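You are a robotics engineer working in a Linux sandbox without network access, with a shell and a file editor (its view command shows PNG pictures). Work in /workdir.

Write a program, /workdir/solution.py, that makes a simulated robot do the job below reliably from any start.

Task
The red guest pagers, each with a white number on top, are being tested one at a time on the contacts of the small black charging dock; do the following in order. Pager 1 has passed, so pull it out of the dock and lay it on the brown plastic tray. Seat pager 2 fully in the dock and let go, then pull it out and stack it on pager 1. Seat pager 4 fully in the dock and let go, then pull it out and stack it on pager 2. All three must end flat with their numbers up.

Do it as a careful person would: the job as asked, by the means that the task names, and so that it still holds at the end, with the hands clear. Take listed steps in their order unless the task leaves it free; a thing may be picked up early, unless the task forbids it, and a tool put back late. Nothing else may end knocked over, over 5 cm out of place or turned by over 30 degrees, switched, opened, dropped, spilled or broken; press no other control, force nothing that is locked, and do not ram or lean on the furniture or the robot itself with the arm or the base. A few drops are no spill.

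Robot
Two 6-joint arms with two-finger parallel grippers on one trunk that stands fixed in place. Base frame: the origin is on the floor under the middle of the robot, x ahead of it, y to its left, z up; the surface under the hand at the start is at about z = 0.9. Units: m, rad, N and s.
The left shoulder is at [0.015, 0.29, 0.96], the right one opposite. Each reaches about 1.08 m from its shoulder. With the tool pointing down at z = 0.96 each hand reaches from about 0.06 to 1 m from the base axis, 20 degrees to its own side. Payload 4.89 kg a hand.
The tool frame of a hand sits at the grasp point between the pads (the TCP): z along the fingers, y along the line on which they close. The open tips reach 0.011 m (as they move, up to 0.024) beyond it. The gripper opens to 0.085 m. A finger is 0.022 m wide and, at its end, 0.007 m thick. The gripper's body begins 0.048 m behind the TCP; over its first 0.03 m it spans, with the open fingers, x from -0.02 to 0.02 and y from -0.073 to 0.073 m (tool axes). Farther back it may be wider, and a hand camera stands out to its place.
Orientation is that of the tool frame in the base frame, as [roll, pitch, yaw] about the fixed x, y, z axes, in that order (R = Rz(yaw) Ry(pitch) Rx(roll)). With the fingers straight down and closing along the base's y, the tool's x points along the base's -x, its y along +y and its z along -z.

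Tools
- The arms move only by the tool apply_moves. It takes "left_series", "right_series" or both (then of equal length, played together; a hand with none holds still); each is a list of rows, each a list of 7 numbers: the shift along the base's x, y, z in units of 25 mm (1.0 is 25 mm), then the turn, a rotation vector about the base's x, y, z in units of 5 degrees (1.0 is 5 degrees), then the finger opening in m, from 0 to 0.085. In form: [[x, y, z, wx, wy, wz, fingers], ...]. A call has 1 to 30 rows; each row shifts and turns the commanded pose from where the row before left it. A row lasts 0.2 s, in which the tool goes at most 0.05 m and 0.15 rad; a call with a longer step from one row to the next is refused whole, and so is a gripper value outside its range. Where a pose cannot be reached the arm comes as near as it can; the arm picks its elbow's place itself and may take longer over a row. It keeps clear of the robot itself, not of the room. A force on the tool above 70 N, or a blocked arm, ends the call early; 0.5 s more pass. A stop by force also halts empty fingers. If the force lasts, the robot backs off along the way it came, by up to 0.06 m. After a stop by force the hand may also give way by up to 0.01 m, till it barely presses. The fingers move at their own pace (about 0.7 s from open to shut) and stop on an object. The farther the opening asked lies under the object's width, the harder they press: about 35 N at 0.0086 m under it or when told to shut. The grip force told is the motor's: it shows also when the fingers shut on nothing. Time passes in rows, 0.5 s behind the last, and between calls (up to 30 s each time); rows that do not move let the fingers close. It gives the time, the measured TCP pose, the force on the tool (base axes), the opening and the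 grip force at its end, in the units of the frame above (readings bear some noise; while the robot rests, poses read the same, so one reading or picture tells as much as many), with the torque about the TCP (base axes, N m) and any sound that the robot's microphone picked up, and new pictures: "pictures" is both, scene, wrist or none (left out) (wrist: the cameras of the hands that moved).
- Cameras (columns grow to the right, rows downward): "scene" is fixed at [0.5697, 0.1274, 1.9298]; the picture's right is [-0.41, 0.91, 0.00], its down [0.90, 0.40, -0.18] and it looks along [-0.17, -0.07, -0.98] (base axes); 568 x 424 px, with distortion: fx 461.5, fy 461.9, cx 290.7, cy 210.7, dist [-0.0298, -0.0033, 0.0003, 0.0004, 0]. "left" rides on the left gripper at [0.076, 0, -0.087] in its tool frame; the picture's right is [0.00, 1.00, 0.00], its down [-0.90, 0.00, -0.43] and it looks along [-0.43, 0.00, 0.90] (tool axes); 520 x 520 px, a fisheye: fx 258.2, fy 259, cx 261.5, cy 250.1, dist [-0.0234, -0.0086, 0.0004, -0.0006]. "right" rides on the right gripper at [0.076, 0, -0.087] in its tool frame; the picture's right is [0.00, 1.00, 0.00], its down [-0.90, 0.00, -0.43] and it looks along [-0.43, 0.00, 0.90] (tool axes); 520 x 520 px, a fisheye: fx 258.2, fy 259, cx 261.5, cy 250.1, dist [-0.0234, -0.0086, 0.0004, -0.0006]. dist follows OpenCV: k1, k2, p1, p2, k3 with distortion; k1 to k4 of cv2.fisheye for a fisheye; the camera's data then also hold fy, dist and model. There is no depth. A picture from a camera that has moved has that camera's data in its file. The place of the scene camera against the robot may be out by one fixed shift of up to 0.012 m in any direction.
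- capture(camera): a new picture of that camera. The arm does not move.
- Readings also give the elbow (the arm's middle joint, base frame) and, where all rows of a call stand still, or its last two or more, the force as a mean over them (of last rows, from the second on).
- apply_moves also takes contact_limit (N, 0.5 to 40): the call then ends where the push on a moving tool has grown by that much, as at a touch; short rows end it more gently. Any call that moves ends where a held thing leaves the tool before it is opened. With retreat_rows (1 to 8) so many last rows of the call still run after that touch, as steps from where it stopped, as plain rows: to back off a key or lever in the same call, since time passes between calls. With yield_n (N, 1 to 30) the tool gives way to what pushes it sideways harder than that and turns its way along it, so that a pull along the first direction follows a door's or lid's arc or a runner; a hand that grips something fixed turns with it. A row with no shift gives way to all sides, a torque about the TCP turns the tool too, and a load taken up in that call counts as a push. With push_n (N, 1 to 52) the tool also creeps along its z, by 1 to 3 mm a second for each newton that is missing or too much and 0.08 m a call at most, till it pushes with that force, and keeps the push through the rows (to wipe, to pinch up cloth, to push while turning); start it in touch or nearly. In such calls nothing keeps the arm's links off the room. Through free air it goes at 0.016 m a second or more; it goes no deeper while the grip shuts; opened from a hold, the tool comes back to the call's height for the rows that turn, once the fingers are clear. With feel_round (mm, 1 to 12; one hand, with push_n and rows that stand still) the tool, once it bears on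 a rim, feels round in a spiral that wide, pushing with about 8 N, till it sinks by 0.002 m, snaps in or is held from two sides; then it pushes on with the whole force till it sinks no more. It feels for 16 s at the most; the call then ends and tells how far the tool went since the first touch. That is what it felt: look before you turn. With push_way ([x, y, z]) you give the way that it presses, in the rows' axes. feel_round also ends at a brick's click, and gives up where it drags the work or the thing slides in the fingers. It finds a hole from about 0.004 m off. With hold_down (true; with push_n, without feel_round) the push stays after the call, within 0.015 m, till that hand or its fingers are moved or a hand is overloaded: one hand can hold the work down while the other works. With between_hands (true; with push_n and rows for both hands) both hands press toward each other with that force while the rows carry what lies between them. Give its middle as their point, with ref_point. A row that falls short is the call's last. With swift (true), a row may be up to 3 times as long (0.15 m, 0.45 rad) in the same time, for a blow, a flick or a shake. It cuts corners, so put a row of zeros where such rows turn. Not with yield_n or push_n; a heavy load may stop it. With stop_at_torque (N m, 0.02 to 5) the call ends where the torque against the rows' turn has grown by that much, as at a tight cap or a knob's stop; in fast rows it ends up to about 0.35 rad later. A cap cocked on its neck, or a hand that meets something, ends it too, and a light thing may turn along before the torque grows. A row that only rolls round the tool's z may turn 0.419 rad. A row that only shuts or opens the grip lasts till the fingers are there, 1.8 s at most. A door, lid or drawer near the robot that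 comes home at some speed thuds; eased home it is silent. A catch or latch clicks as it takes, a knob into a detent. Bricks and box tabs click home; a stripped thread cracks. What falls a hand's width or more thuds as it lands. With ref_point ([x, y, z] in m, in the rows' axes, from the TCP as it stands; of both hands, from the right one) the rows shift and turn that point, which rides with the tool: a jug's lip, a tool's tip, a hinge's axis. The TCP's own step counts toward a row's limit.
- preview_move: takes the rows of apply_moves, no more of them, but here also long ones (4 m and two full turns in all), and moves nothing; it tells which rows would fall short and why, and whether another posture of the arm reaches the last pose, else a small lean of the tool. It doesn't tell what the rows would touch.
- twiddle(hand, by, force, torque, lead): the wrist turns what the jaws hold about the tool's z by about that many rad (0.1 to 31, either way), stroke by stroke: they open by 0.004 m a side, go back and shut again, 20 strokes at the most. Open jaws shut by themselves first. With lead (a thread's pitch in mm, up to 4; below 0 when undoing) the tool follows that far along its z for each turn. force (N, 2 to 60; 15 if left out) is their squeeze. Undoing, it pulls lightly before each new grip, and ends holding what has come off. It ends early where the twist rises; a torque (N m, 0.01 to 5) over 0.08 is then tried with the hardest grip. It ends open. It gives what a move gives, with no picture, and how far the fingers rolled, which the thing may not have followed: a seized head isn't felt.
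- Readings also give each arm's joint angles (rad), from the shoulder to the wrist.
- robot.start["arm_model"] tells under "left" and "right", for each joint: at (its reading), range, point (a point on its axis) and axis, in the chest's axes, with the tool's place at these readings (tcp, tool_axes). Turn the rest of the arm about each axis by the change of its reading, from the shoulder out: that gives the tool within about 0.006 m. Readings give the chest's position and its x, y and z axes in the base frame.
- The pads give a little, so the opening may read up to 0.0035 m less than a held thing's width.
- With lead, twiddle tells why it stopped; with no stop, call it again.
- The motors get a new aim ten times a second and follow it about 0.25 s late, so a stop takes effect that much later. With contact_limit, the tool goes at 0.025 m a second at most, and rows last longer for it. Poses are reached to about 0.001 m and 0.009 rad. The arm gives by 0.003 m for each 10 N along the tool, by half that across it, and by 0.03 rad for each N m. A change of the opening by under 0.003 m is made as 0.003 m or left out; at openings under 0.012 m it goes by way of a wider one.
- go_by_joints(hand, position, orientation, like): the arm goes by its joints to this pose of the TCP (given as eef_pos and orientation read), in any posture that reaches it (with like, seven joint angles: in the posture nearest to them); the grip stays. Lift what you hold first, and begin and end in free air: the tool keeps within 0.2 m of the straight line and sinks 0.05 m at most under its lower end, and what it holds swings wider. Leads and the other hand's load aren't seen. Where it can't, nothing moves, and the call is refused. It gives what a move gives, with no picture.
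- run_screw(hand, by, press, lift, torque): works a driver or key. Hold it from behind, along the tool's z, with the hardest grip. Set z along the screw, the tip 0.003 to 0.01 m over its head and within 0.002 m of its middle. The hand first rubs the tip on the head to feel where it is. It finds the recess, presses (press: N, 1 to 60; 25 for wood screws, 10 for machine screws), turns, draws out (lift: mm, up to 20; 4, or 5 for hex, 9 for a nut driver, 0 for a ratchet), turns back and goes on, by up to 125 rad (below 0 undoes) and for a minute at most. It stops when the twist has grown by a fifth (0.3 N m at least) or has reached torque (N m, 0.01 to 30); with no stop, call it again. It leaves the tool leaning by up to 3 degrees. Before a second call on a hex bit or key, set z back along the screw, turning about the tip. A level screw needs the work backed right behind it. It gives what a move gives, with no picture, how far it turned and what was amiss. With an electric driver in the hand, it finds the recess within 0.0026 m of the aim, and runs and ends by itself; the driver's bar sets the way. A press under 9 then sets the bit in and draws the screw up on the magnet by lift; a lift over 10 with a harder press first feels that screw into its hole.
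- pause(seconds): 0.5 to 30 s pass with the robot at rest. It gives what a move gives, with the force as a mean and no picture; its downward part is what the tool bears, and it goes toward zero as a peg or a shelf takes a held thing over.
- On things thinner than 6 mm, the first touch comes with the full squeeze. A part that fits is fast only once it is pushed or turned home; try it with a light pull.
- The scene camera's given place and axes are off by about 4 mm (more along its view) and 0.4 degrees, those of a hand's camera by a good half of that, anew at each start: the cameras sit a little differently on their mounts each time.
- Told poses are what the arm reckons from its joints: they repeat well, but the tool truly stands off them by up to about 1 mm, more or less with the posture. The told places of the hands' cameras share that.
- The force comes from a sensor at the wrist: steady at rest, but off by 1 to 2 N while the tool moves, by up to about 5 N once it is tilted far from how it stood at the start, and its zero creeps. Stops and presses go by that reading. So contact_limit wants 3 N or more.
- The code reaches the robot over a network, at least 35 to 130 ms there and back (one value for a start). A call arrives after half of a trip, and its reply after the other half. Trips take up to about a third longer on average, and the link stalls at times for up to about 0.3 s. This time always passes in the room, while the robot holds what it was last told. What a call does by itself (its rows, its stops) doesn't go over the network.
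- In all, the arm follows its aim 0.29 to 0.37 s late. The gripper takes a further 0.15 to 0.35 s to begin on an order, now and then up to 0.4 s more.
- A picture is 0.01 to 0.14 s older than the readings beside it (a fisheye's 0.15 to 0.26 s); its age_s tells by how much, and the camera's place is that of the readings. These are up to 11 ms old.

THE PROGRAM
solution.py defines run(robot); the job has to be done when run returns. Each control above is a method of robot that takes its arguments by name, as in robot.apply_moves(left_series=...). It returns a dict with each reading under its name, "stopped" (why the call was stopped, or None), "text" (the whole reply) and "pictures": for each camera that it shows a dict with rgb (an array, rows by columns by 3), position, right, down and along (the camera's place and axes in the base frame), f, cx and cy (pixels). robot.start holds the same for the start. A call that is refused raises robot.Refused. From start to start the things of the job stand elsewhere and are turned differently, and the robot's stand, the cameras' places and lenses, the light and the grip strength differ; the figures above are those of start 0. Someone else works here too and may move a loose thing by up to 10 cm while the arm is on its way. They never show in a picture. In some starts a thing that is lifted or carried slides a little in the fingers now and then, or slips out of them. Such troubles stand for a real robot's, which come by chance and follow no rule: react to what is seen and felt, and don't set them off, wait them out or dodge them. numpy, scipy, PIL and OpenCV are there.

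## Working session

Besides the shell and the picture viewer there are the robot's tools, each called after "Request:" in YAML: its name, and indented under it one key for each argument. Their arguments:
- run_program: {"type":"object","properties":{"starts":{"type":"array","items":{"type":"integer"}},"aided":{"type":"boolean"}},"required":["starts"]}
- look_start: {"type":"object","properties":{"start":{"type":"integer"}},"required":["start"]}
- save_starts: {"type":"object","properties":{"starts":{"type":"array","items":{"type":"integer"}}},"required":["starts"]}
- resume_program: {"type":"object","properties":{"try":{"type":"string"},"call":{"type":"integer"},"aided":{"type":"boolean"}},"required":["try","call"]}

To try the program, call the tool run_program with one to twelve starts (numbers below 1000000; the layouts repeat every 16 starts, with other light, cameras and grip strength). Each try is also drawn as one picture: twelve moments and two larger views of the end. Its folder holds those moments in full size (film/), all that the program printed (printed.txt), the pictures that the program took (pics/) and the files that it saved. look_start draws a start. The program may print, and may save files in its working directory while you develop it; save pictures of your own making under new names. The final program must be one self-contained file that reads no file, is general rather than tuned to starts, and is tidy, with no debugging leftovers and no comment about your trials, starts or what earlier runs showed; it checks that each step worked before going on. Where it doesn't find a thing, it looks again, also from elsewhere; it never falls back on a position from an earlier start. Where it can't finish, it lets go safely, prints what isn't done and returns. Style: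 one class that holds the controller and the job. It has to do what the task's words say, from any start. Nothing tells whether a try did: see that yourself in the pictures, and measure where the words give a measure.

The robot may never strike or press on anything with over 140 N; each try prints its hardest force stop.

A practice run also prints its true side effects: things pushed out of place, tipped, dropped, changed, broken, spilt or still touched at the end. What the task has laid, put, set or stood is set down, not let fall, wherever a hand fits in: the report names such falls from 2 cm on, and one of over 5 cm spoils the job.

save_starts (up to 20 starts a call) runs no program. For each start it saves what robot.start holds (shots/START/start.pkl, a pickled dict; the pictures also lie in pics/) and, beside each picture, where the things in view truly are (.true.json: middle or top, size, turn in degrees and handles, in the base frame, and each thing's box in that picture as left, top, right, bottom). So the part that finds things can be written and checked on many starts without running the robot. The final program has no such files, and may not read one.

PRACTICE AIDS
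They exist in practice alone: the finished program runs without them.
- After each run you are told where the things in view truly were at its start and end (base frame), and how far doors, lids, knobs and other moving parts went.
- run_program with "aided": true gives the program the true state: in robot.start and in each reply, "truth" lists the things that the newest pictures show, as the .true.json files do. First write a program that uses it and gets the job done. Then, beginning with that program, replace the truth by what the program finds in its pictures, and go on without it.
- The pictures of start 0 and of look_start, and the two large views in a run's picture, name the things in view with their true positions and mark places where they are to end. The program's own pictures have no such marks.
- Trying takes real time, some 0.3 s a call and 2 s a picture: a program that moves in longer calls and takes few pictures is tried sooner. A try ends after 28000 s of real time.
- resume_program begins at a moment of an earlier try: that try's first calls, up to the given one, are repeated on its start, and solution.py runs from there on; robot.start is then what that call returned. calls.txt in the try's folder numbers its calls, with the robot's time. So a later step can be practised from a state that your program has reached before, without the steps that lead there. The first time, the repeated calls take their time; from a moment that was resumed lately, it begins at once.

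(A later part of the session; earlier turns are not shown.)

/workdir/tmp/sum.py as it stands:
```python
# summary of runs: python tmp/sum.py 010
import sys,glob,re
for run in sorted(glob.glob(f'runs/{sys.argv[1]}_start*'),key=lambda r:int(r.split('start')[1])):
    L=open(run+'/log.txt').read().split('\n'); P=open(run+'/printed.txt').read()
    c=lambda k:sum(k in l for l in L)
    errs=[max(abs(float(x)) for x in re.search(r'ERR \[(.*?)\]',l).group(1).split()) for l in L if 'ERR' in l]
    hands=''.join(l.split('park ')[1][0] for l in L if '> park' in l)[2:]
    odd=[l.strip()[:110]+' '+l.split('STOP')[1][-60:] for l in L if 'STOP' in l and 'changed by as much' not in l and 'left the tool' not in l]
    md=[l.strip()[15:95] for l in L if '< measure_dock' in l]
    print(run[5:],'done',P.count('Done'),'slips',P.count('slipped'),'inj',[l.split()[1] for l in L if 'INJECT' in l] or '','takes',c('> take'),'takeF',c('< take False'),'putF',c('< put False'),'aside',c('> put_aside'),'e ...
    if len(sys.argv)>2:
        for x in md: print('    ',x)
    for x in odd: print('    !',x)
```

Request:
run_program:
  starts: [111,127,131,137,122,123,124,125]
  aided: true

```text
start 111: the program ran to its end; ended at 225 s after 136 calls; force stops 0; side effects: none; picture: runs/021_start111/film.png
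truly, at the start (base frame, m): guest pager middle [0.768, 0.01, 0.921], turned 90.0 degrees; order tray top [0.446, 0.385, 0.903], turned -174.0 degrees; guest pager middle [0.499, 0.058, 0.912], turned 172.0 degrees; pager dock top [0.768, 0.01, 0.91], turned -90.0 degrees; guest pager middle [0.523, -0.149, 0.912], turned 138.0 degrees; reader four key middle [0.554, -0.253, 0.936], slid to -0.0 (shut 0.0, open 0.004); reader seven key middle [0.528, -0.253, 0.936], slid to -0.0 (shut 0.0, open 0.004); reader one key middle [0.58, -0.253, 0.936], slid to -0.0 (shut 0.0, open 0.004); reader clear key middle [0.502, -0.253, 0.936], slid to -0.0 (shut 0.0, open 0.004); reader five key middle [0.554, -0.28, 0.936], slid to -0.0 (shut 0.0, open 0.004); reader eight key middle [0.528, -0.28, 0.936], slid to -0.0 (shut 0.0, open 0.004); reader two key middle [0.58, -0.28, 0.936], slid to -0.0 (shut 0.0, open 0.004); reader zero key middle [0.502, -0.28, 0.936], slid to -0.0 (shut 0.0, open 0.004); guest pager middle [0.62, 0.17, 0.912], turned 90.0 degrees; reader six key middle [0.554, -0.307, 0.936], slid to -0.0 (shut 0.0, open 0.004); reader nine key middle [0.528, -0.307, 0.936], slid to -0.0 (shut 0.0, open 0.004)
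truly, at the end (base frame, m): guest pager middle [0.446, 0.36, 0.916], turned 4.0 degrees; order tray top [0.446, 0.385, 0.903], turned -174.0 degrees; guest pager middle [0.446, 0.36, 0.94], turned 94.0 degrees; pager dock top [0.768, 0.01, 0.91], turned -90.0 degrees; guest pager middle [0.446, 0.361, 0.964], turned 94.0 degrees; bain marie heat dial middle [0.514, 0.58, 0.95], turned to 270.0 degrees (shut 270.0, open 0.0); paper napkin middle [0.398, 0.598, 0.9], its own corners [[0.498, 0.55, 0.9], [0.498, 0.55, 0.901], [0.298, 0.55, 0.9], [0.298, 0.55, 0.9]], 51% lying open; juice key middle [0.612, -0.538, 1.024], slid to -0.0 (shut 0.0, open 0.004); soda key middle [0.612, -0.58, 1.024], slid to -0.0 (shut 0.0, open 0.004); clear key middle [0.612, -0.622, 1.024], slid to -0.0 (shut 0.0, open 0.004); cash key middle [0.612, -0.664, 1.024], slid to -0.0 (shut 0.0, open 0.004); pan lid middle [0.687, 0.617, 1.13], turned -90.0 degrees
truly, parts that move: reader four key slides from 0 (shut) to 4 (open) mm: -0 at the start, -0 to -0 on the way, -0 at the end; reader seven key slides from 0 (shut) to 4 (open) mm: -0 at the start, -0 to -0 on the way, -0 at the end; reader one key slides from 0 (shut) to 4 (open) mm: -0 at the start, -0 to -0 on the way, -0 at the end; reader clear key slides from 0 (shut) to 4 (open) mm: -0 at the start, -0 to -0 on the way, -0 at the end; reader five key slides from 0 (shut) to 4 (open) mm: -0 at the start, -0 to -0 on the way, -0 at the end; reader eight key slides from 0 (shut) to 4 (open) mm: -0 at the start, -0 to -0 on the way, -0 at the end; reader two key slides from 0 (shut) to 4 (open) mm: -0 at the start, -0 to -0 on the way, -0 at the end; reader zero key slides from 0 (shut) to 4 (open) mm: -0 at the start, -0 to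 -0 on the way, -0 at the end
Done: lay pager 1 on the tray.
Pager 2 slipped out of the fingers.
Done: seat pager 2 in the dock.
Pager 2 slipped out of the fingers.
Pager 2 slipped out of the fingers.
Done: stack pager 2 on pager 1.
Done: seat pager 4 in the dock.
Done: stack pager 4 on pager 2.
time 224.9 calls 136 pics 44

start 127: the program ran to its end; ended at 299 s after 179 calls; force stops 0; side effects: none; picture: runs/021_start127/film.png
truly, at the start (base frame, m): guest pager middle [0.768, 0.01, 0.921], turned 90.0 degrees; order tray top [0.446, 0.385, 0.903], turned -174.0 degrees; guest pager middle [0.499, 0.058, 0.912], turned 172.0 degrees; pager dock top [0.768, 0.01, 0.91], turned -90.0 degrees; guest pager middle [0.523, -0.149, 0.912], turned 138.0 degrees; order tray middle [0.446, 0.385, 0.907], turned -174.0 degrees; reader clear key middle [0.502, -0.253, 0.936], slid to -0.0 (shut 0.0, open 0.004); teaspoon middle [0.398, -0.17, 0.907], turned 90.0 degrees; reader seven key middle [0.528, -0.253, 0.936], slid to -0.0 (shut 0.0, open 0.004); guest pager middle [0.62, 0.17, 0.912], turned 90.0 degrees; reader four key middle [0.554, -0.253, 0.936], slid to -0.0 (shut 0.0, open 0.004); reader zero key middle [0.502, -0.28, 0.936], slid to -0.0 (shut 0.0, open 0.004); checker switch middle [0.761, 0.29, 1.025], turned to -26.0 degrees (shut -26.0, open 26.0); reader eight key middle [0.528, -0.28, 0.936], slid to -0.0 (shut 0.0, open 0.004); reader one key middle [0.58, -0.253, 0.936], slid to -0.0 (shut 0.0, open 0.004); reader five key middle [0.554, -0.28, 0.936], slid to -0.0 (shut 0.0, open 0.004)
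truly, at the end (base frame, m): guest pager middle [0.452, 0.38, 0.916], turned 6.0 degrees; order tray top [0.446, 0.385, 0.903], turned -174.0 degrees; guest pager middle [0.451, 0.382, 0.94], turned -175.0 degrees; pager dock top [0.768, 0.01, 0.91], turned -90.0 degrees; guest pager middle [0.45, 0.382, 0.964], turned -175.0 degrees; bain marie heat dial middle [0.514, 0.58, 0.95], turned to 270.0 degrees (shut 270.0, open 0.0); paper napkin middle [0.398, 0.598, 0.9], its own corners [[0.498, 0.55, 0.9], [0.498, 0.55, 0.901], [0.298, 0.55, 0.9], [0.298, 0.55, 0.9]], 51% lying open; juice key middle [0.612, -0.538, 1.024], slid to -0.0 (shut 0.0, open 0.004); soda key middle [0.612, -0.58, 1.024], slid to -0.0 (shut 0.0, open 0.004); clear key middle [0.612, -0.622, 1.024], slid to -0.0 (shut 0.0, open 0.004); cash key middle [0.612, -0.664, 1.024], slid to -0.0 (shut 0.0, open 0.004); pan lid middle [0.687, 0.617, 1.13], turned -90.0 degrees
truly, parts that move: reader clear key slides from 0 (shut) to 4 (open) mm: -0 at the start, -0 to -0 on the way, -0 at the end; reader seven key slides from 0 (shut) to 4 (open) mm: -0 at the start, -0 to -0 on the way, -0 at the end; reader four key slides from 0 (shut) to 4 (open) mm: -0 at the start, -0 to -0 on the way, -0 at the end; reader zero key slides from 0 (shut) to 4 (open) mm: -0 at the start, -0 to -0 on the way, -0 at the end; checker switch turns from -26 (shut) to 26 (open) degrees: -26 at the start, -26 to -26 on the way, -26 at the end; reader eight key slides from 0 (shut) to 4 (open) mm: -0 at the start, -0 to -0 on the way, -0 at the end; reader one key slides from 0 (shut) to 4 (open) mm: -0 at the start, -0 to -0 on the way, -0 at the end; reader five key slides from 0 (shut) to 4 (open) mm: -0 at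 the start, -0 to -0 on the way, -0 at the end
Pager 1 slipped out of the fingers.
Done: lay pager 1 on the tray.
Done: seat pager 2 in the dock.
Pager 2 slipped out of the fingers.
Pager 2 slipped out of the fingers.
Pager 2 slipped out of the fingers.
Done: stack pager 2 on pager 1.
Pager 4 slipped out of the fingers.
Done: seat pager 4 in the dock.
Done: stack pager 4 on pager 2.
time 298.6 calls 179 pics 56

start 131: the program ran to its end; ended at 194 s after 111 calls; force stops 0; side effects: none; picture: runs/021_start131/film.png
truly, at the start (base frame, m): guest pager middle [0.718, 0.01, 0.921], turned 90.0 degrees; order tray top [0.474, 0.374, 0.903], turned -1.0 degrees; guest pager middle [0.332, 0.068, 0.912], turned 161.0 degrees; pager dock top [0.718, 0.01, 0.91], turned -90.0 degrees; guest pager middle [0.463, -0.032, 0.912], turned -127.0 degrees; order tray middle [0.474, 0.374, 0.907], turned -1.0 degrees; checker switch middle [0.711, 0.29, 1.025], turned to -26.0 degrees (shut -26.0, open 26.0); guest pager middle [0.57, 0.17, 0.912], turned 90.0 degrees; bain marie heat dial middle [0.464, 0.58, 0.95], turned to 270.0 degrees (shut 270.0, open 0.0); teaspoon middle [0.348, -0.17, 0.907], turned 90.0 degrees; pan lid middle [0.637, 0.617, 1.13], turned -90.0 degrees; reader clear key middle [0.452, -0.253, 0.936], slid to -0.0 (shut 0.0, open 0.004); food pan middle [0.637, 0.617, 1.063], turned -90.0 degrees; reader seven key middle [0.478, -0.253, 0.936], slid to -0.0 (shut 0.0, open 0.004); reader zero key middle [0.452, -0.28, 0.936], slid to -0.0 (shut 0.0, open 0.004); reader four key middle [0.504, -0.253, 0.936], slid to -0.0 (shut 0.0, open 0.004)
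truly, at the end (base frame, m): guest pager middle [0.449, 0.375, 0.916], turned 88.0 degrees; order tray top [0.474, 0.374, 0.903], turned -1.0 degrees; guest pager middle [0.449, 0.376, 0.94], turned 178.0 degrees; pager dock top [0.718, 0.01, 0.91], turned -90.0 degrees; guest pager middle [0.449, 0.377, 0.964], turned -93.0 degrees; juice key middle [0.562, -0.538, 1.024], slid to -0.0 (shut 0.0, open 0.004); soda key middle [0.562, -0.58, 1.024], slid to -0.0 (shut 0.0, open 0.004); bain marie heat dial middle [0.464, 0.58, 0.95], turned to 270.0 degrees (shut 270.0, open 0.0); clear key middle [0.562, -0.622, 1.024], slid to -0.0 (shut 0.0, open 0.004); pan lid middle [0.637, 0.617, 1.13], turned -90.0 degrees; cash key middle [0.562, -0.664, 1.024], slid to -0.0 (shut 0.0, open 0.004); paper napkin middle [0.348, 0.598, 0.9], its own corners [[0.448, 0.55, 0.9], [0.448, 0.55, 0.901], [0.248, 0.55, 0.9], [0.248, 0.55, 0.9]], 51% lying open; burger key middle [0.61, -0.538, 1.024], slid to -0.0 (shut 0.0, open 0.004); hot dog key middle [0.61, -0.58, 1.024], slid to -0.0 (shut 0.0, open 0.004); ayran key middle [0.61, -0.622, 1.024], slid to -0.0 (shut 0.0, open 0.004); food pan middle [0.637, 0.617, 1.063], turned -90.0 degrees
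truly, parts that move: checker switch turns from -26 (shut) to 26 (open) degrees: -26 at the start, -26 to -26 on the way, -26 at the end; bain marie heat dial turns from 270 (shut) to 0 (open) degrees: 270 at the start, 270 to 270 on the way, 270 at the end; reader clear key slides from 0 (shut) to 4 (open) mm: -0 at the start, -0 to -0 on the way, -0 at the end; reader seven key slides from 0 (shut) to 4 (open) mm: -0 at the start, -0 to -0 on the way, -0 at the end; reader zero key slides from 0 (shut) to 4 (open) mm: -0 at the start, -0 to -0 on the way, -0 at the end; reader four key slides from 0 (shut) to 4 (open) mm: -0 at the start, -0 to -0 on the way, -0 at the end; reader eight key slides from 0 (shut) to 4 (open) mm: -0 at the start, -0 to -0 on the way, -0 at the end; reader one key slides from 0 (shut) to 4 (open) mm: -0 at the start, -0 to -0 on the way, -0 at the end
Done: lay pager 1 on the tray.
Done: seat pager 2 in the dock.
Done: stack pager 2 on pager 1.
Done: seat pager 4 in the dock.
Done: stack pager 4 on pager 2.
time 194.4 calls 111 pics 37

start 137: the program ran to its end; ended at 280 s after 157 calls; force stops 0; side effects: none; picture: runs/021_start137/film.png
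truly, at the start (base frame, m): guest pager middle [0.818, -0.04, 0.921], turned 90.0 degrees; order tray top [0.538, 0.331, 0.903], turned -7.0 degrees; guest pager middle [0.465, -0.075, 0.912], turned 1.0 degrees; pager dock top [0.818, -0.04, 0.91], turned -90.0 degrees; guest pager middle [0.609, -0.183, 0.912], turned 22.0 degrees; reader clear key middle [0.552, -0.303, 0.936], slid to -0.0 (shut 0.0, open 0.004); reader seven key middle [0.578, -0.303, 0.936], slid to -0.0 (shut 0.0, open 0.004); reader zero key middle [0.552, -0.33, 0.936], slid to -0.0 (shut 0.0, open 0.004); reader four key middle [0.604, -0.303, 0.936], slid to -0.0 (shut 0.0, open 0.004); reader eight key middle [0.578, -0.33, 0.936], slid to -0.0 (shut 0.0, open 0.004); teaspoon middle [0.448, -0.22, 0.907], turned 90.0 degrees; reader one key middle [0.63, -0.303, 0.936], slid to -0.0 (shut 0.0, open 0.004); reader five key middle [0.604, -0.33, 0.936], slid to -0.0 (shut 0.0, open 0.004); reader ok key middle [0.552, -0.357, 0.936], slid to -0.0 (shut 0.0, open 0.004); reader nine key middle [0.578, -0.357, 0.936], slid to -0.0 (shut 0.0, open 0.004); reader two key middle [0.63, -0.33, 0.936], slid to -0.0 (shut 0.0, open 0.004)
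truly, at the end (base frame, m): guest pager middle [0.539, 0.326, 0.916], turned 82.0 degrees; order tray top [0.538, 0.331, 0.903], turned -7.0 degrees; guest pager middle [0.538, 0.326, 0.94], turned 82.0 degrees; pager dock top [0.818, -0.04, 0.91], turned -90.0 degrees; guest pager middle [0.538, 0.325, 0.964], turned -98.0 degrees; paper napkin middle [0.448, 0.548, 0.9], its own corners [[0.548, 0.5, 0.9], [0.548, 0.5, 0.901], [0.348, 0.5, 0.9], [0.348, 0.5, 0.9]], 51% lying open; bain marie heat dial middle [0.564, 0.53, 0.95], turned to 270.0 degrees (shut 270.0, open 0.0)
truly, parts that move: reader clear key slides from 0 (shut) to 4 (open) mm: -0 at the start, -0 to -0 on the way, -0 at the end; reader seven key slides from 0 (shut) to 4 (open) mm: -0 at the start, -0 to -0 on the way, -0 at the end; reader zero key slides from 0 (shut) to 4 (open) mm: -0 at the start, -0 to -0 on the way, -0 at the end; reader four key slides from 0 (shut) to 4 (open) mm: -0 at the start, -0 to -0 on the way, -0 at the end; reader eight key slides from 0 (shut) to 4 (open) mm: -0 at the start, -0 to -0 on the way, -0 at the end; reader one key slides from 0 (shut) to 4 (open) mm: -0 at the start, -0 to -0 on the way, -0 at the end; reader five key slides from 0 (shut) to 4 (open) mm: -0 at the start, -0 to -0 on the way, -0 at the end; reader ok key slides from 0 (shut) to 4 (open) mm: -0 at the start, -0 to -0 on the way, -0 at the end
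Pager 1 slipped out of the fingers.
Done: lay pager 1 on the tray.
Done: seat pager 2 in the dock.
Done: stack pager 2 on pager 1.
Pager 4 slipped out of the fingers.
Done: seat pager 4 in the dock.
Pager 4 slipped out of the fingers.
Pager 4 slipped out of the fingers.
Done: stack pager 4 on pager 2.
time 280.0 calls 157 pics 51

start 122: the program ran to its end; ended at 171 s after 108 calls; force stops 0; side effects: none; picture: runs/021_start122/film.png
truly, at the start (base frame, m): guest pager middle [0.768, -0.09, 0.921], turned 90.0 degrees; order tray top [0.442, 0.259, 0.903], turned -161.0 degrees; guest pager middle [0.462, -0.043, 0.912], turned -63.0 degrees; pager dock top [0.768, -0.09, 0.91], turned -90.0 degrees; guest pager middle [0.582, -0.25, 0.912], turned -146.0 degrees; reader one key middle [0.58, -0.353, 0.936], slid to -0.0 (shut 0.0, open 0.004); reader two key middle [0.58, -0.38, 0.936], slid to -0.0 (shut 0.0, open 0.004); reader four key middle [0.554, -0.353, 0.936], slid to -0.0 (shut 0.0, open 0.004); reader five key middle [0.554, -0.38, 0.936], slid to -0.0 (shut 0.0, open 0.004); reader three key middle [0.58, -0.407, 0.936], slid to -0.0 (shut 0.0, open 0.004); reader seven key middle [0.528, -0.353, 0.936], slid to -0.0 (shut 0.0, open 0.004); reader six key middle [0.554, -0.407, 0.936], slid to -0.0 (shut 0.0, open 0.004); reader eight key middle [0.528, -0.38, 0.936], slid to -0.0 (shut 0.0, open 0.004); reader nine key middle [0.528, -0.407, 0.936], slid to -0.0 (shut 0.0, open 0.004); reader clear key middle [0.502, -0.353, 0.936], slid to -0.0 (shut 0.0, open 0.004); reader zero key middle [0.502, -0.38, 0.936], slid to -0.0 (shut 0.0, open 0.004)
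truly, at the end (base frame, m): guest pager middle [0.434, 0.251, 0.916], turned 108.0 degrees; order tray top [0.442, 0.259, 0.903], turned -161.0 degrees; guest pager middle [0.433, 0.25, 0.94], turned -72.0 degrees; pager dock top [0.768, -0.09, 0.91], turned -90.0 degrees; guest pager middle [0.433, 0.251, 0.964], turned -162.0 degrees; paper napkin middle [0.398, 0.498, 0.9], its own corners [[0.498, 0.45, 0.9], [0.498, 0.45, 0.901], [0.298, 0.45, 0.9], [0.298, 0.45, 0.9]], 51% lying open; bain marie heat dial middle [0.514, 0.48, 0.95], turned to 270.0 degrees (shut 270.0, open 0.0); juice key middle [0.612, -0.638, 1.024], slid to -0.0 (shut 0.0, open 0.004); pan lid middle [0.687, 0.517, 1.13], turned -90.0 degrees; soda key middle [0.612, -0.68, 1.024], slid to -0.0 (shut 0.0, open 0.004); reader ok key middle [0.502, -0.407, 0.936], slid to -0.0 (shut 0.0, open 0.004); reader zero key middle [0.502, -0.38, 0.936], slid to -0.0 (shut 0.0, open 0.004)
truly, parts that move: reader one key slides from 0 (shut) to 4 (open) mm: -0 at the start, -0 to -0 on the way, -0 at the end; reader two key slides from 0 (shut) to 4 (open) mm: -0 at the start, -0 to -0 on the way, -0 at the end; reader four key slides from 0 (shut) to 4 (open) mm: -0 at the start, -0 to -0 on the way, -0 at the end; reader five key slides from 0 (shut) to 4 (open) mm: -0 at the start, -0 to -0 on the way, -0 at the end; reader three key slides from 0 (shut) to 4 (open) mm: -0 at the start, -0 to -0 on the way, -0 at the end; reader seven key slides from 0 (shut) to 4 (open) mm: -0 at the start, -0 to -0 on the way, -0 at the end; reader six key slides from 0 (shut) to 4 (open) mm: -0 at the start, -0 to -0 on the way, -0 at the end; reader eight key slides from 0 (shut) to 4 (open) mm: -0 at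 the start, -0 to -0 on the way, -0 at the end
Done: lay pager 1 on the tray.
Done: seat pager 2 in the dock.
Done: stack pager 2 on pager 1.
Done: seat pager 4 in the dock.
Done: stack pager 4 on pager 2.
time 171.2 calls 108 pics 35

start 123: the program ran to its end; ended at 178 s after 113 calls; force stops 0; side effects: none; picture: runs/021_start123/film.png
truly, at the start (base frame, m): guest pager middle [0.818, -0.04, 0.921], turned 90.0 degrees; order tray top [0.467, 0.266, 0.903], turned 2.0 degrees; guest pager middle [0.502, 0.003, 0.912], turned -123.0 degrees; pager dock top [0.818, -0.04, 0.91], turned -90.0 degrees; guest pager middle [0.619, -0.098, 0.912], turned -165.0 degrees; reader clear key middle [0.552, -0.303, 0.936], slid to -0.0 (shut 0.0, open 0.004); reader seven key middle [0.578, -0.303, 0.936], slid to -0.0 (shut 0.0, open 0.004); reader four key middle [0.604, -0.303, 0.936], slid to -0.0 (shut 0.0, open 0.004); teaspoon middle [0.448, -0.22, 0.907], turned 90.0 degrees; reader zero key middle [0.552, -0.33, 0.936], slid to -0.0 (shut 0.0, open 0.004); reader eight key middle [0.578, -0.33, 0.936], slid to -0.0 (shut 0.0, open 0.004); reader one key middle [0.63, -0.303, 0.936], slid to -0.0 (shut 0.0, open 0.004); reader five key middle [0.604, -0.33, 0.936], slid to -0.0 (shut 0.0, open 0.004); reader ok key middle [0.552, -0.357, 0.936], slid to -0.0 (shut 0.0, open 0.004); reader two key middle [0.63, -0.33, 0.936], slid to -0.0 (shut 0.0, open 0.004); reader nine key middle [0.578, -0.357, 0.936], slid to -0.0 (shut 0.0, open 0.004)
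truly, at the end (base frame, m): guest pager middle [0.455, 0.259, 0.916], turned 88.0 degrees; order tray top [0.467, 0.266, 0.903], turned 2.0 degrees; guest pager middle [0.454, 0.259, 0.94], turned -92.0 degrees; pager dock top [0.818, -0.04, 0.91], turned -90.0 degrees; guest pager middle [0.454, 0.26, 0.964], turned 177.0 degrees; paper napkin middle [0.448, 0.548, 0.9], its own corners [[0.548, 0.5, 0.9], [0.548, 0.5, 0.901], [0.348, 0.5, 0.9], [0.348, 0.5, 0.9]], 51% lying open; bain marie heat dial middle [0.564, 0.53, 0.95], turned to 270.0 degrees (shut 270.0, open 0.0)
truly, parts that move: reader clear key slides from 0 (shut) to 4 (open) mm: -0 at the start, -0 to -0 on the way, -0 at the end; reader seven key slides from 0 (shut) to 4 (open) mm: -0 at the start, -0 to -0 on the way, -0 at the end; reader four key slides from 0 (shut) to 4 (open) mm: -0 at the start, -0 to -0 on the way, -0 at the end; reader zero key slides from 0 (shut) to 4 (open) mm: -0 at the start, -0 to -0 on the way, -0 at the end; reader eight key slides from 0 (shut) to 4 (open) mm: -0 at the start, -0 to -0 on the way, -0 at the end; reader one key slides from 0 (shut) to 4 (open) mm: -0 at the start, -0 to -0 on the way, -0 at the end; reader five key slides from 0 (shut) to 4 (open) mm: -0 at the start, -0 to -0 on the way, -0 at the end; reader ok key slides from 0 (shut) to 4 (open) mm: -0 at the start, -0 to -0 on the way, -0 at the end
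Done: lay pager 1 on the tray.
Done: seat pager 2 in the dock.
Done: stack pager 2 on pager 1.
Done: seat pager 4 in the dock.
Done: stack pager 4 on pager 2.
time 178.2 calls 113 pics 39

start 124: the program ran to its end; ended at 164 s after 108 calls; force stops 0; side effects: none; picture: runs/021_start124/film.png
truly, at the start (base frame, m): guest pager middle [0.818, -0.04, 0.921], turned 90.0 degrees; order tray top [0.479, 0.203, 0.903], turned -118.0 degrees; guest pager middle [0.457, -0.026, 0.912], turned -88.0 degrees; pager dock top [0.818, -0.04, 0.91], turned -90.0 degrees; guest pager middle [0.636, -0.093, 0.912], turned -137.0 degrees; reader clear key middle [0.552, -0.303, 0.936], slid to -0.0 (shut 0.0, open 0.004); reader seven key middle [0.578, -0.303, 0.936], slid to -0.0 (shut 0.0, open 0.004); reader four key middle [0.604, -0.303, 0.936], slid to -0.0 (shut 0.0, open 0.004); reader zero key middle [0.552, -0.33, 0.936], slid to -0.0 (shut 0.0, open 0.004); reader eight key middle [0.578, -0.33, 0.936], slid to -0.0 (shut 0.0, open 0.004); checker switch middle [0.811, 0.24, 1.025], turned to -26.0 degrees (shut -26.0, open 26.0); reader one key middle [0.63, -0.303, 0.936], slid to -0.0 (shut 0.0, open 0.004); reader five key middle [0.604, -0.33, 0.936], slid to -0.0 (shut 0.0, open 0.004); reader two key middle [0.63, -0.33, 0.936], slid to -0.0 (shut 0.0, open 0.004); reader ok key middle [0.552, -0.357, 0.936], slid to -0.0 (shut 0.0, open 0.004); reader nine key middle [0.578, -0.357, 0.936], slid to -0.0 (shut 0.0, open 0.004)
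truly, at the end (base frame, m): guest pager middle [0.477, 0.206, 0.916], turned 62.0 degrees; order tray top [0.479, 0.203, 0.903], turned -118.0 degrees; guest pager middle [0.476, 0.207, 0.94], turned -118.0 degrees; pager dock top [0.818, -0.04, 0.91], turned -90.0 degrees; guest pager middle [0.476, 0.206, 0.964], turned 152.0 degrees; paper napkin middle [0.448, 0.548, 0.9], its own corners [[0.548, 0.5, 0.9], [0.548, 0.5, 0.901], [0.348, 0.5, 0.9], [0.348, 0.5, 0.9]], 51% lying open; bain marie heat dial middle [0.564, 0.53, 0.95], turned to 270.0 degrees (shut 270.0, open 0.0)
truly, parts that move: reader clear key slides from 0 (shut) to 4 (open) mm: -0 at the start, -0 to -0 on the way, -0 at the end; reader seven key slides from 0 (shut) to 4 (open) mm: -0 at the start, -0 to -0 on the way, -0 at the end; reader four key slides from 0 (shut) to 4 (open) mm: -0 at the start, -0 to -0 on the way, -0 at the end; reader zero key slides from 0 (shut) to 4 (open) mm: -0 at the start, -0 to -0 on the way, -0 at the end; reader eight key slides from 0 (shut) to 4 (open) mm: -0 at the start, -0 to -0 on the way, -0 at the end; checker switch turns from -26 (shut) to 26 (open) degrees: -26 at the start, -26 to -26 on the way, -26 at the end; reader one key slides from 0 (shut) to 4 (open) mm: -0 at the start, -0 to -0 on the way, -0 at the end; reader five key slides from 0 (shut) to 4 (open) mm: -0 at the start, -0 to -0 on the way, -0 at the end
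Done: lay pager 1 on the tray.
Done: seat pager 2 in the dock.
Done: stack pager 2 on pager 1.
Done: seat pager 4 in the dock.
Done: stack pager 4 on pager 2.
time 164.3 calls 108 pics 37

start 125: the program ran to its end; ended at 178 s after 104 calls; force stops 0; side effects: none; picture: runs/021_start125/film.png
truly, at the start (base frame, m): guest pager middle [0.818, -0.04, 0.921], turned 90.0 degrees; order tray top [0.487, 0.305, 0.903], turned -90.0 degrees; guest pager middle [0.414, -0.001, 0.912], turned 162.0 degrees; pager dock top [0.818, -0.04, 0.91], turned -90.0 degrees; guest pager middle [0.604, -0.081, 0.912], turned -47.0 degrees; reader seven key middle [0.578, -0.303, 0.936], slid to -0.0 (shut 0.0, open 0.004); reader clear key middle [0.552, -0.303, 0.936], slid to -0.0 (shut 0.0, open 0.004); reader four key middle [0.604, -0.303, 0.936], slid to -0.0 (shut 0.0, open 0.004); reader one key middle [0.63, -0.303, 0.936], slid to -0.0 (shut 0.0, open 0.004); reader eight key middle [0.578, -0.33, 0.936], slid to -0.0 (shut 0.0, open 0.004); reader zero key middle [0.552, -0.33, 0.936], slid to -0.0 (shut 0.0, open 0.004); reader five key middle [0.604, -0.33, 0.936], slid to -0.0 (shut 0.0, open 0.004); reader two key middle [0.63, -0.33, 0.936], slid to -0.0 (shut 0.0, open 0.004); reader nine key middle [0.578, -0.357, 0.936], slid to -0.0 (shut 0.0, open 0.004); reader ok key middle [0.552, -0.357, 0.936], slid to -0.0 (shut 0.0, open 0.004); reader six key middle [0.604, -0.357, 0.936], slid to -0.0 (shut 0.0, open 0.004)
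truly, at the end (base frame, m): guest pager middle [0.505, 0.286, 0.916], turned -2.0 degrees; order tray top [0.487, 0.305, 0.903], turned -91.0 degrees; guest pager middle [0.505, 0.287, 0.94], turned 88.0 degrees; pager dock top [0.818, -0.04, 0.91], turned -90.0 degrees; guest pager middle [0.504, 0.288, 0.964], turned 178.0 degrees; paper napkin middle [0.448, 0.548, 0.9], its own corners [[0.548, 0.5, 0.9], [0.548, 0.5, 0.901], [0.348, 0.5, 0.9], [0.348, 0.5, 0.9]], 51% lying open; bain marie heat dial middle [0.564, 0.53, 0.95], turned to 270.0 degrees (shut 270.0, open 0.0)
truly, parts that move: reader seven key slides from 0 (shut) to 4 (open) mm: -0 at the start, -0 to -0 on the way, -0 at the end; reader clear key slides from 0 (shut) to 4 (open) mm: -0 at the start, -0 to -0 on the way, -0 at the end; reader four key slides from 0 (shut) to 4 (open) mm: -0 at the start, -0 to -0 on the way, -0 at the end; reader one key slides from 0 (shut) to 4 (open) mm: -0 at the start, -0 to -0 on the way, -0 at the end; reader eight key slides from 0 (shut) to 4 (open) mm: -0 at the start, -0 to -0 on the way, -0 at the end; reader zero key slides from 0 (shut) to 4 (open) mm: -0 at the start, -0 to -0 on the way, -0 at the end; reader five key slides from 0 (shut) to 4 (open) mm: -0 at the start, -0 to -0 on the way, -0 at the end; reader two key slides from 0 (shut) to 4 (open) mm: -0 at the start, -0 to -0 on the way, -0 at the end
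Done: lay pager 1 on the tray.
Done: seat pager 2 in the dock.
Done: stack pager 2 on pager 1.
Done: seat pager 4 in the dock.
Done: stack pager 4 on pager 2.
time 177.8 calls 104 pics 35
```

```bash
cd /workdir && python tmp/sum.py 021; cat tmp/sheet.py; grep -c . runs/021_start137/log.txt; grep -E '< (find_tray)' runs/021_start137/log.txt | cut -c1-90
```

```text
021_start111 done 5 slips 3 inj  takes 8 takeF 1 putF 0 aside 0 exF 0 cgF 0 seatF 0 travF 2 parks r maxerr 1.4 time 224.9 calls 136 pics 44
021_start122 done 5 slips 0 inj  takes 5 takeF 0 putF 0 aside 0 exF 0 cgF 0 seatF 0 travF 0 parks r maxerr 4.0 time 171.2 calls 108 pics 35
021_start123 done 5 slips 0 inj  takes 6 takeF 1 putF 0 aside 0 exF 1 cgF 0 seatF 0 travF 0 parks r maxerr 3.8 time 178.2 calls 113 pics 39
021_start124 done 5 slips 0 inj  takes 6 takeF 1 putF 0 aside 0 exF 0 cgF 0 seatF 0 travF 0 parks r maxerr 3.5 time 164.3 calls 108 pics 37
021_start125 done 5 slips 0 inj  takes 5 takeF 0 putF 0 aside 0 exF 0 cgF 0 seatF 0 travF 0 parks r maxerr 1.1 time 177.8 calls 104 pics 35
021_start127 done 5 slips 5 inj  takes 11 takeF 1 putF 2 aside 0 exF 0 cgF 0 seatF 0 travF 5 parks rlrl maxerr 3.7 time 298.6 calls 179 pics 56
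021_start131 done 5 slips 0 inj  takes 5 takeF 0 putF 0 aside 0 exF 0 cgF 0 seatF 0 travF 0 parks rl maxerr 4.1 time 194.4 calls 111 pics 37
021_start137 done 5 slips 4 inj  takes 9 takeF 0 putF 1 aside 0 exF 0 cgF 0 seatF 0 travF 3 parks r maxerr 2.6 time 280.0 calls 157 pics 51
import sys,glob,json,cv2,numpy as np
rows=[]
for r in sorted(glob.glob(f'runs/{sys.argv[1]}_start*'),key=lambda r:int(r.split('start')[1])):
    calls=[l.split()[3] for l in open(r+'/calls.txt') if l[0].isdigit()]
    pics=sorted(f for f in glob.glob(r+'/pics/*.png') if not f.split('/')[-1].startswith('000'))
    caps=[i for i,c in enumerate(calls) if c=='capture']; assert len(caps)==len(pics),(len(caps),len(pics))
    pos=[np.array(json.load(open(f[:-3]+'json'))['position']) for f in pics]
    seated=[k for k,i in enumerate(caps) if calls[i-1]=='pause']
    near=[k for k in range(len(pics)) if pos[k][2]<1.25 and np.linalg.norm((pos[k]-pos[-1])[:2])<0.17 and pos[k][1]>0.1]
    pick=[max(k for k in near if k<seated[0]),seated[0],max(k for k in near if k<seated[-1]),seated[-1],len(pics)-1]
    tiles=[cv2.resize(cv2.imread(pics[k])[110:430,100:420],(160,160),interpolation=cv2.INTER_AREA) for k in pick]
    cv2.putText(tiles[0],r.split('start')[1]+(' x%d'%len(seated) if len(seated)!=2 else ''),(2,16),0,0.55,(0,255,255),2)
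    rows.append(np.hstack(tiles+[np.zeros((160,12,3),np.uint8)]))
if len(rows)%2: rows.append(rows[0]*0)
h=len(rows)//2
cv2.imwrite('tmp/m.png',np.hstack([np.vstack(rows[:h]),np.vstack(rows[h:])]))
424
  < find_tray True P(0.5350 0.3200 0.9040 y174.0 t0.0) (0.2s)
    < find_tray True P(0.5400 0.3250 0.9040 y172.0 t0.0) (0.2s)
    < find_tray True P(0.5450 0.3250 0.9040 y170.0 t0.0) (0.2s)
```

```bash
cd /workdir && cp job.py solution.py && python -m pyflakes solution.py 2>/dev/null; grep -n -i -E 'truth|debug|pickle|open\(' solution.py; wc -l solution.py
```

```text
1477 solution.py
```

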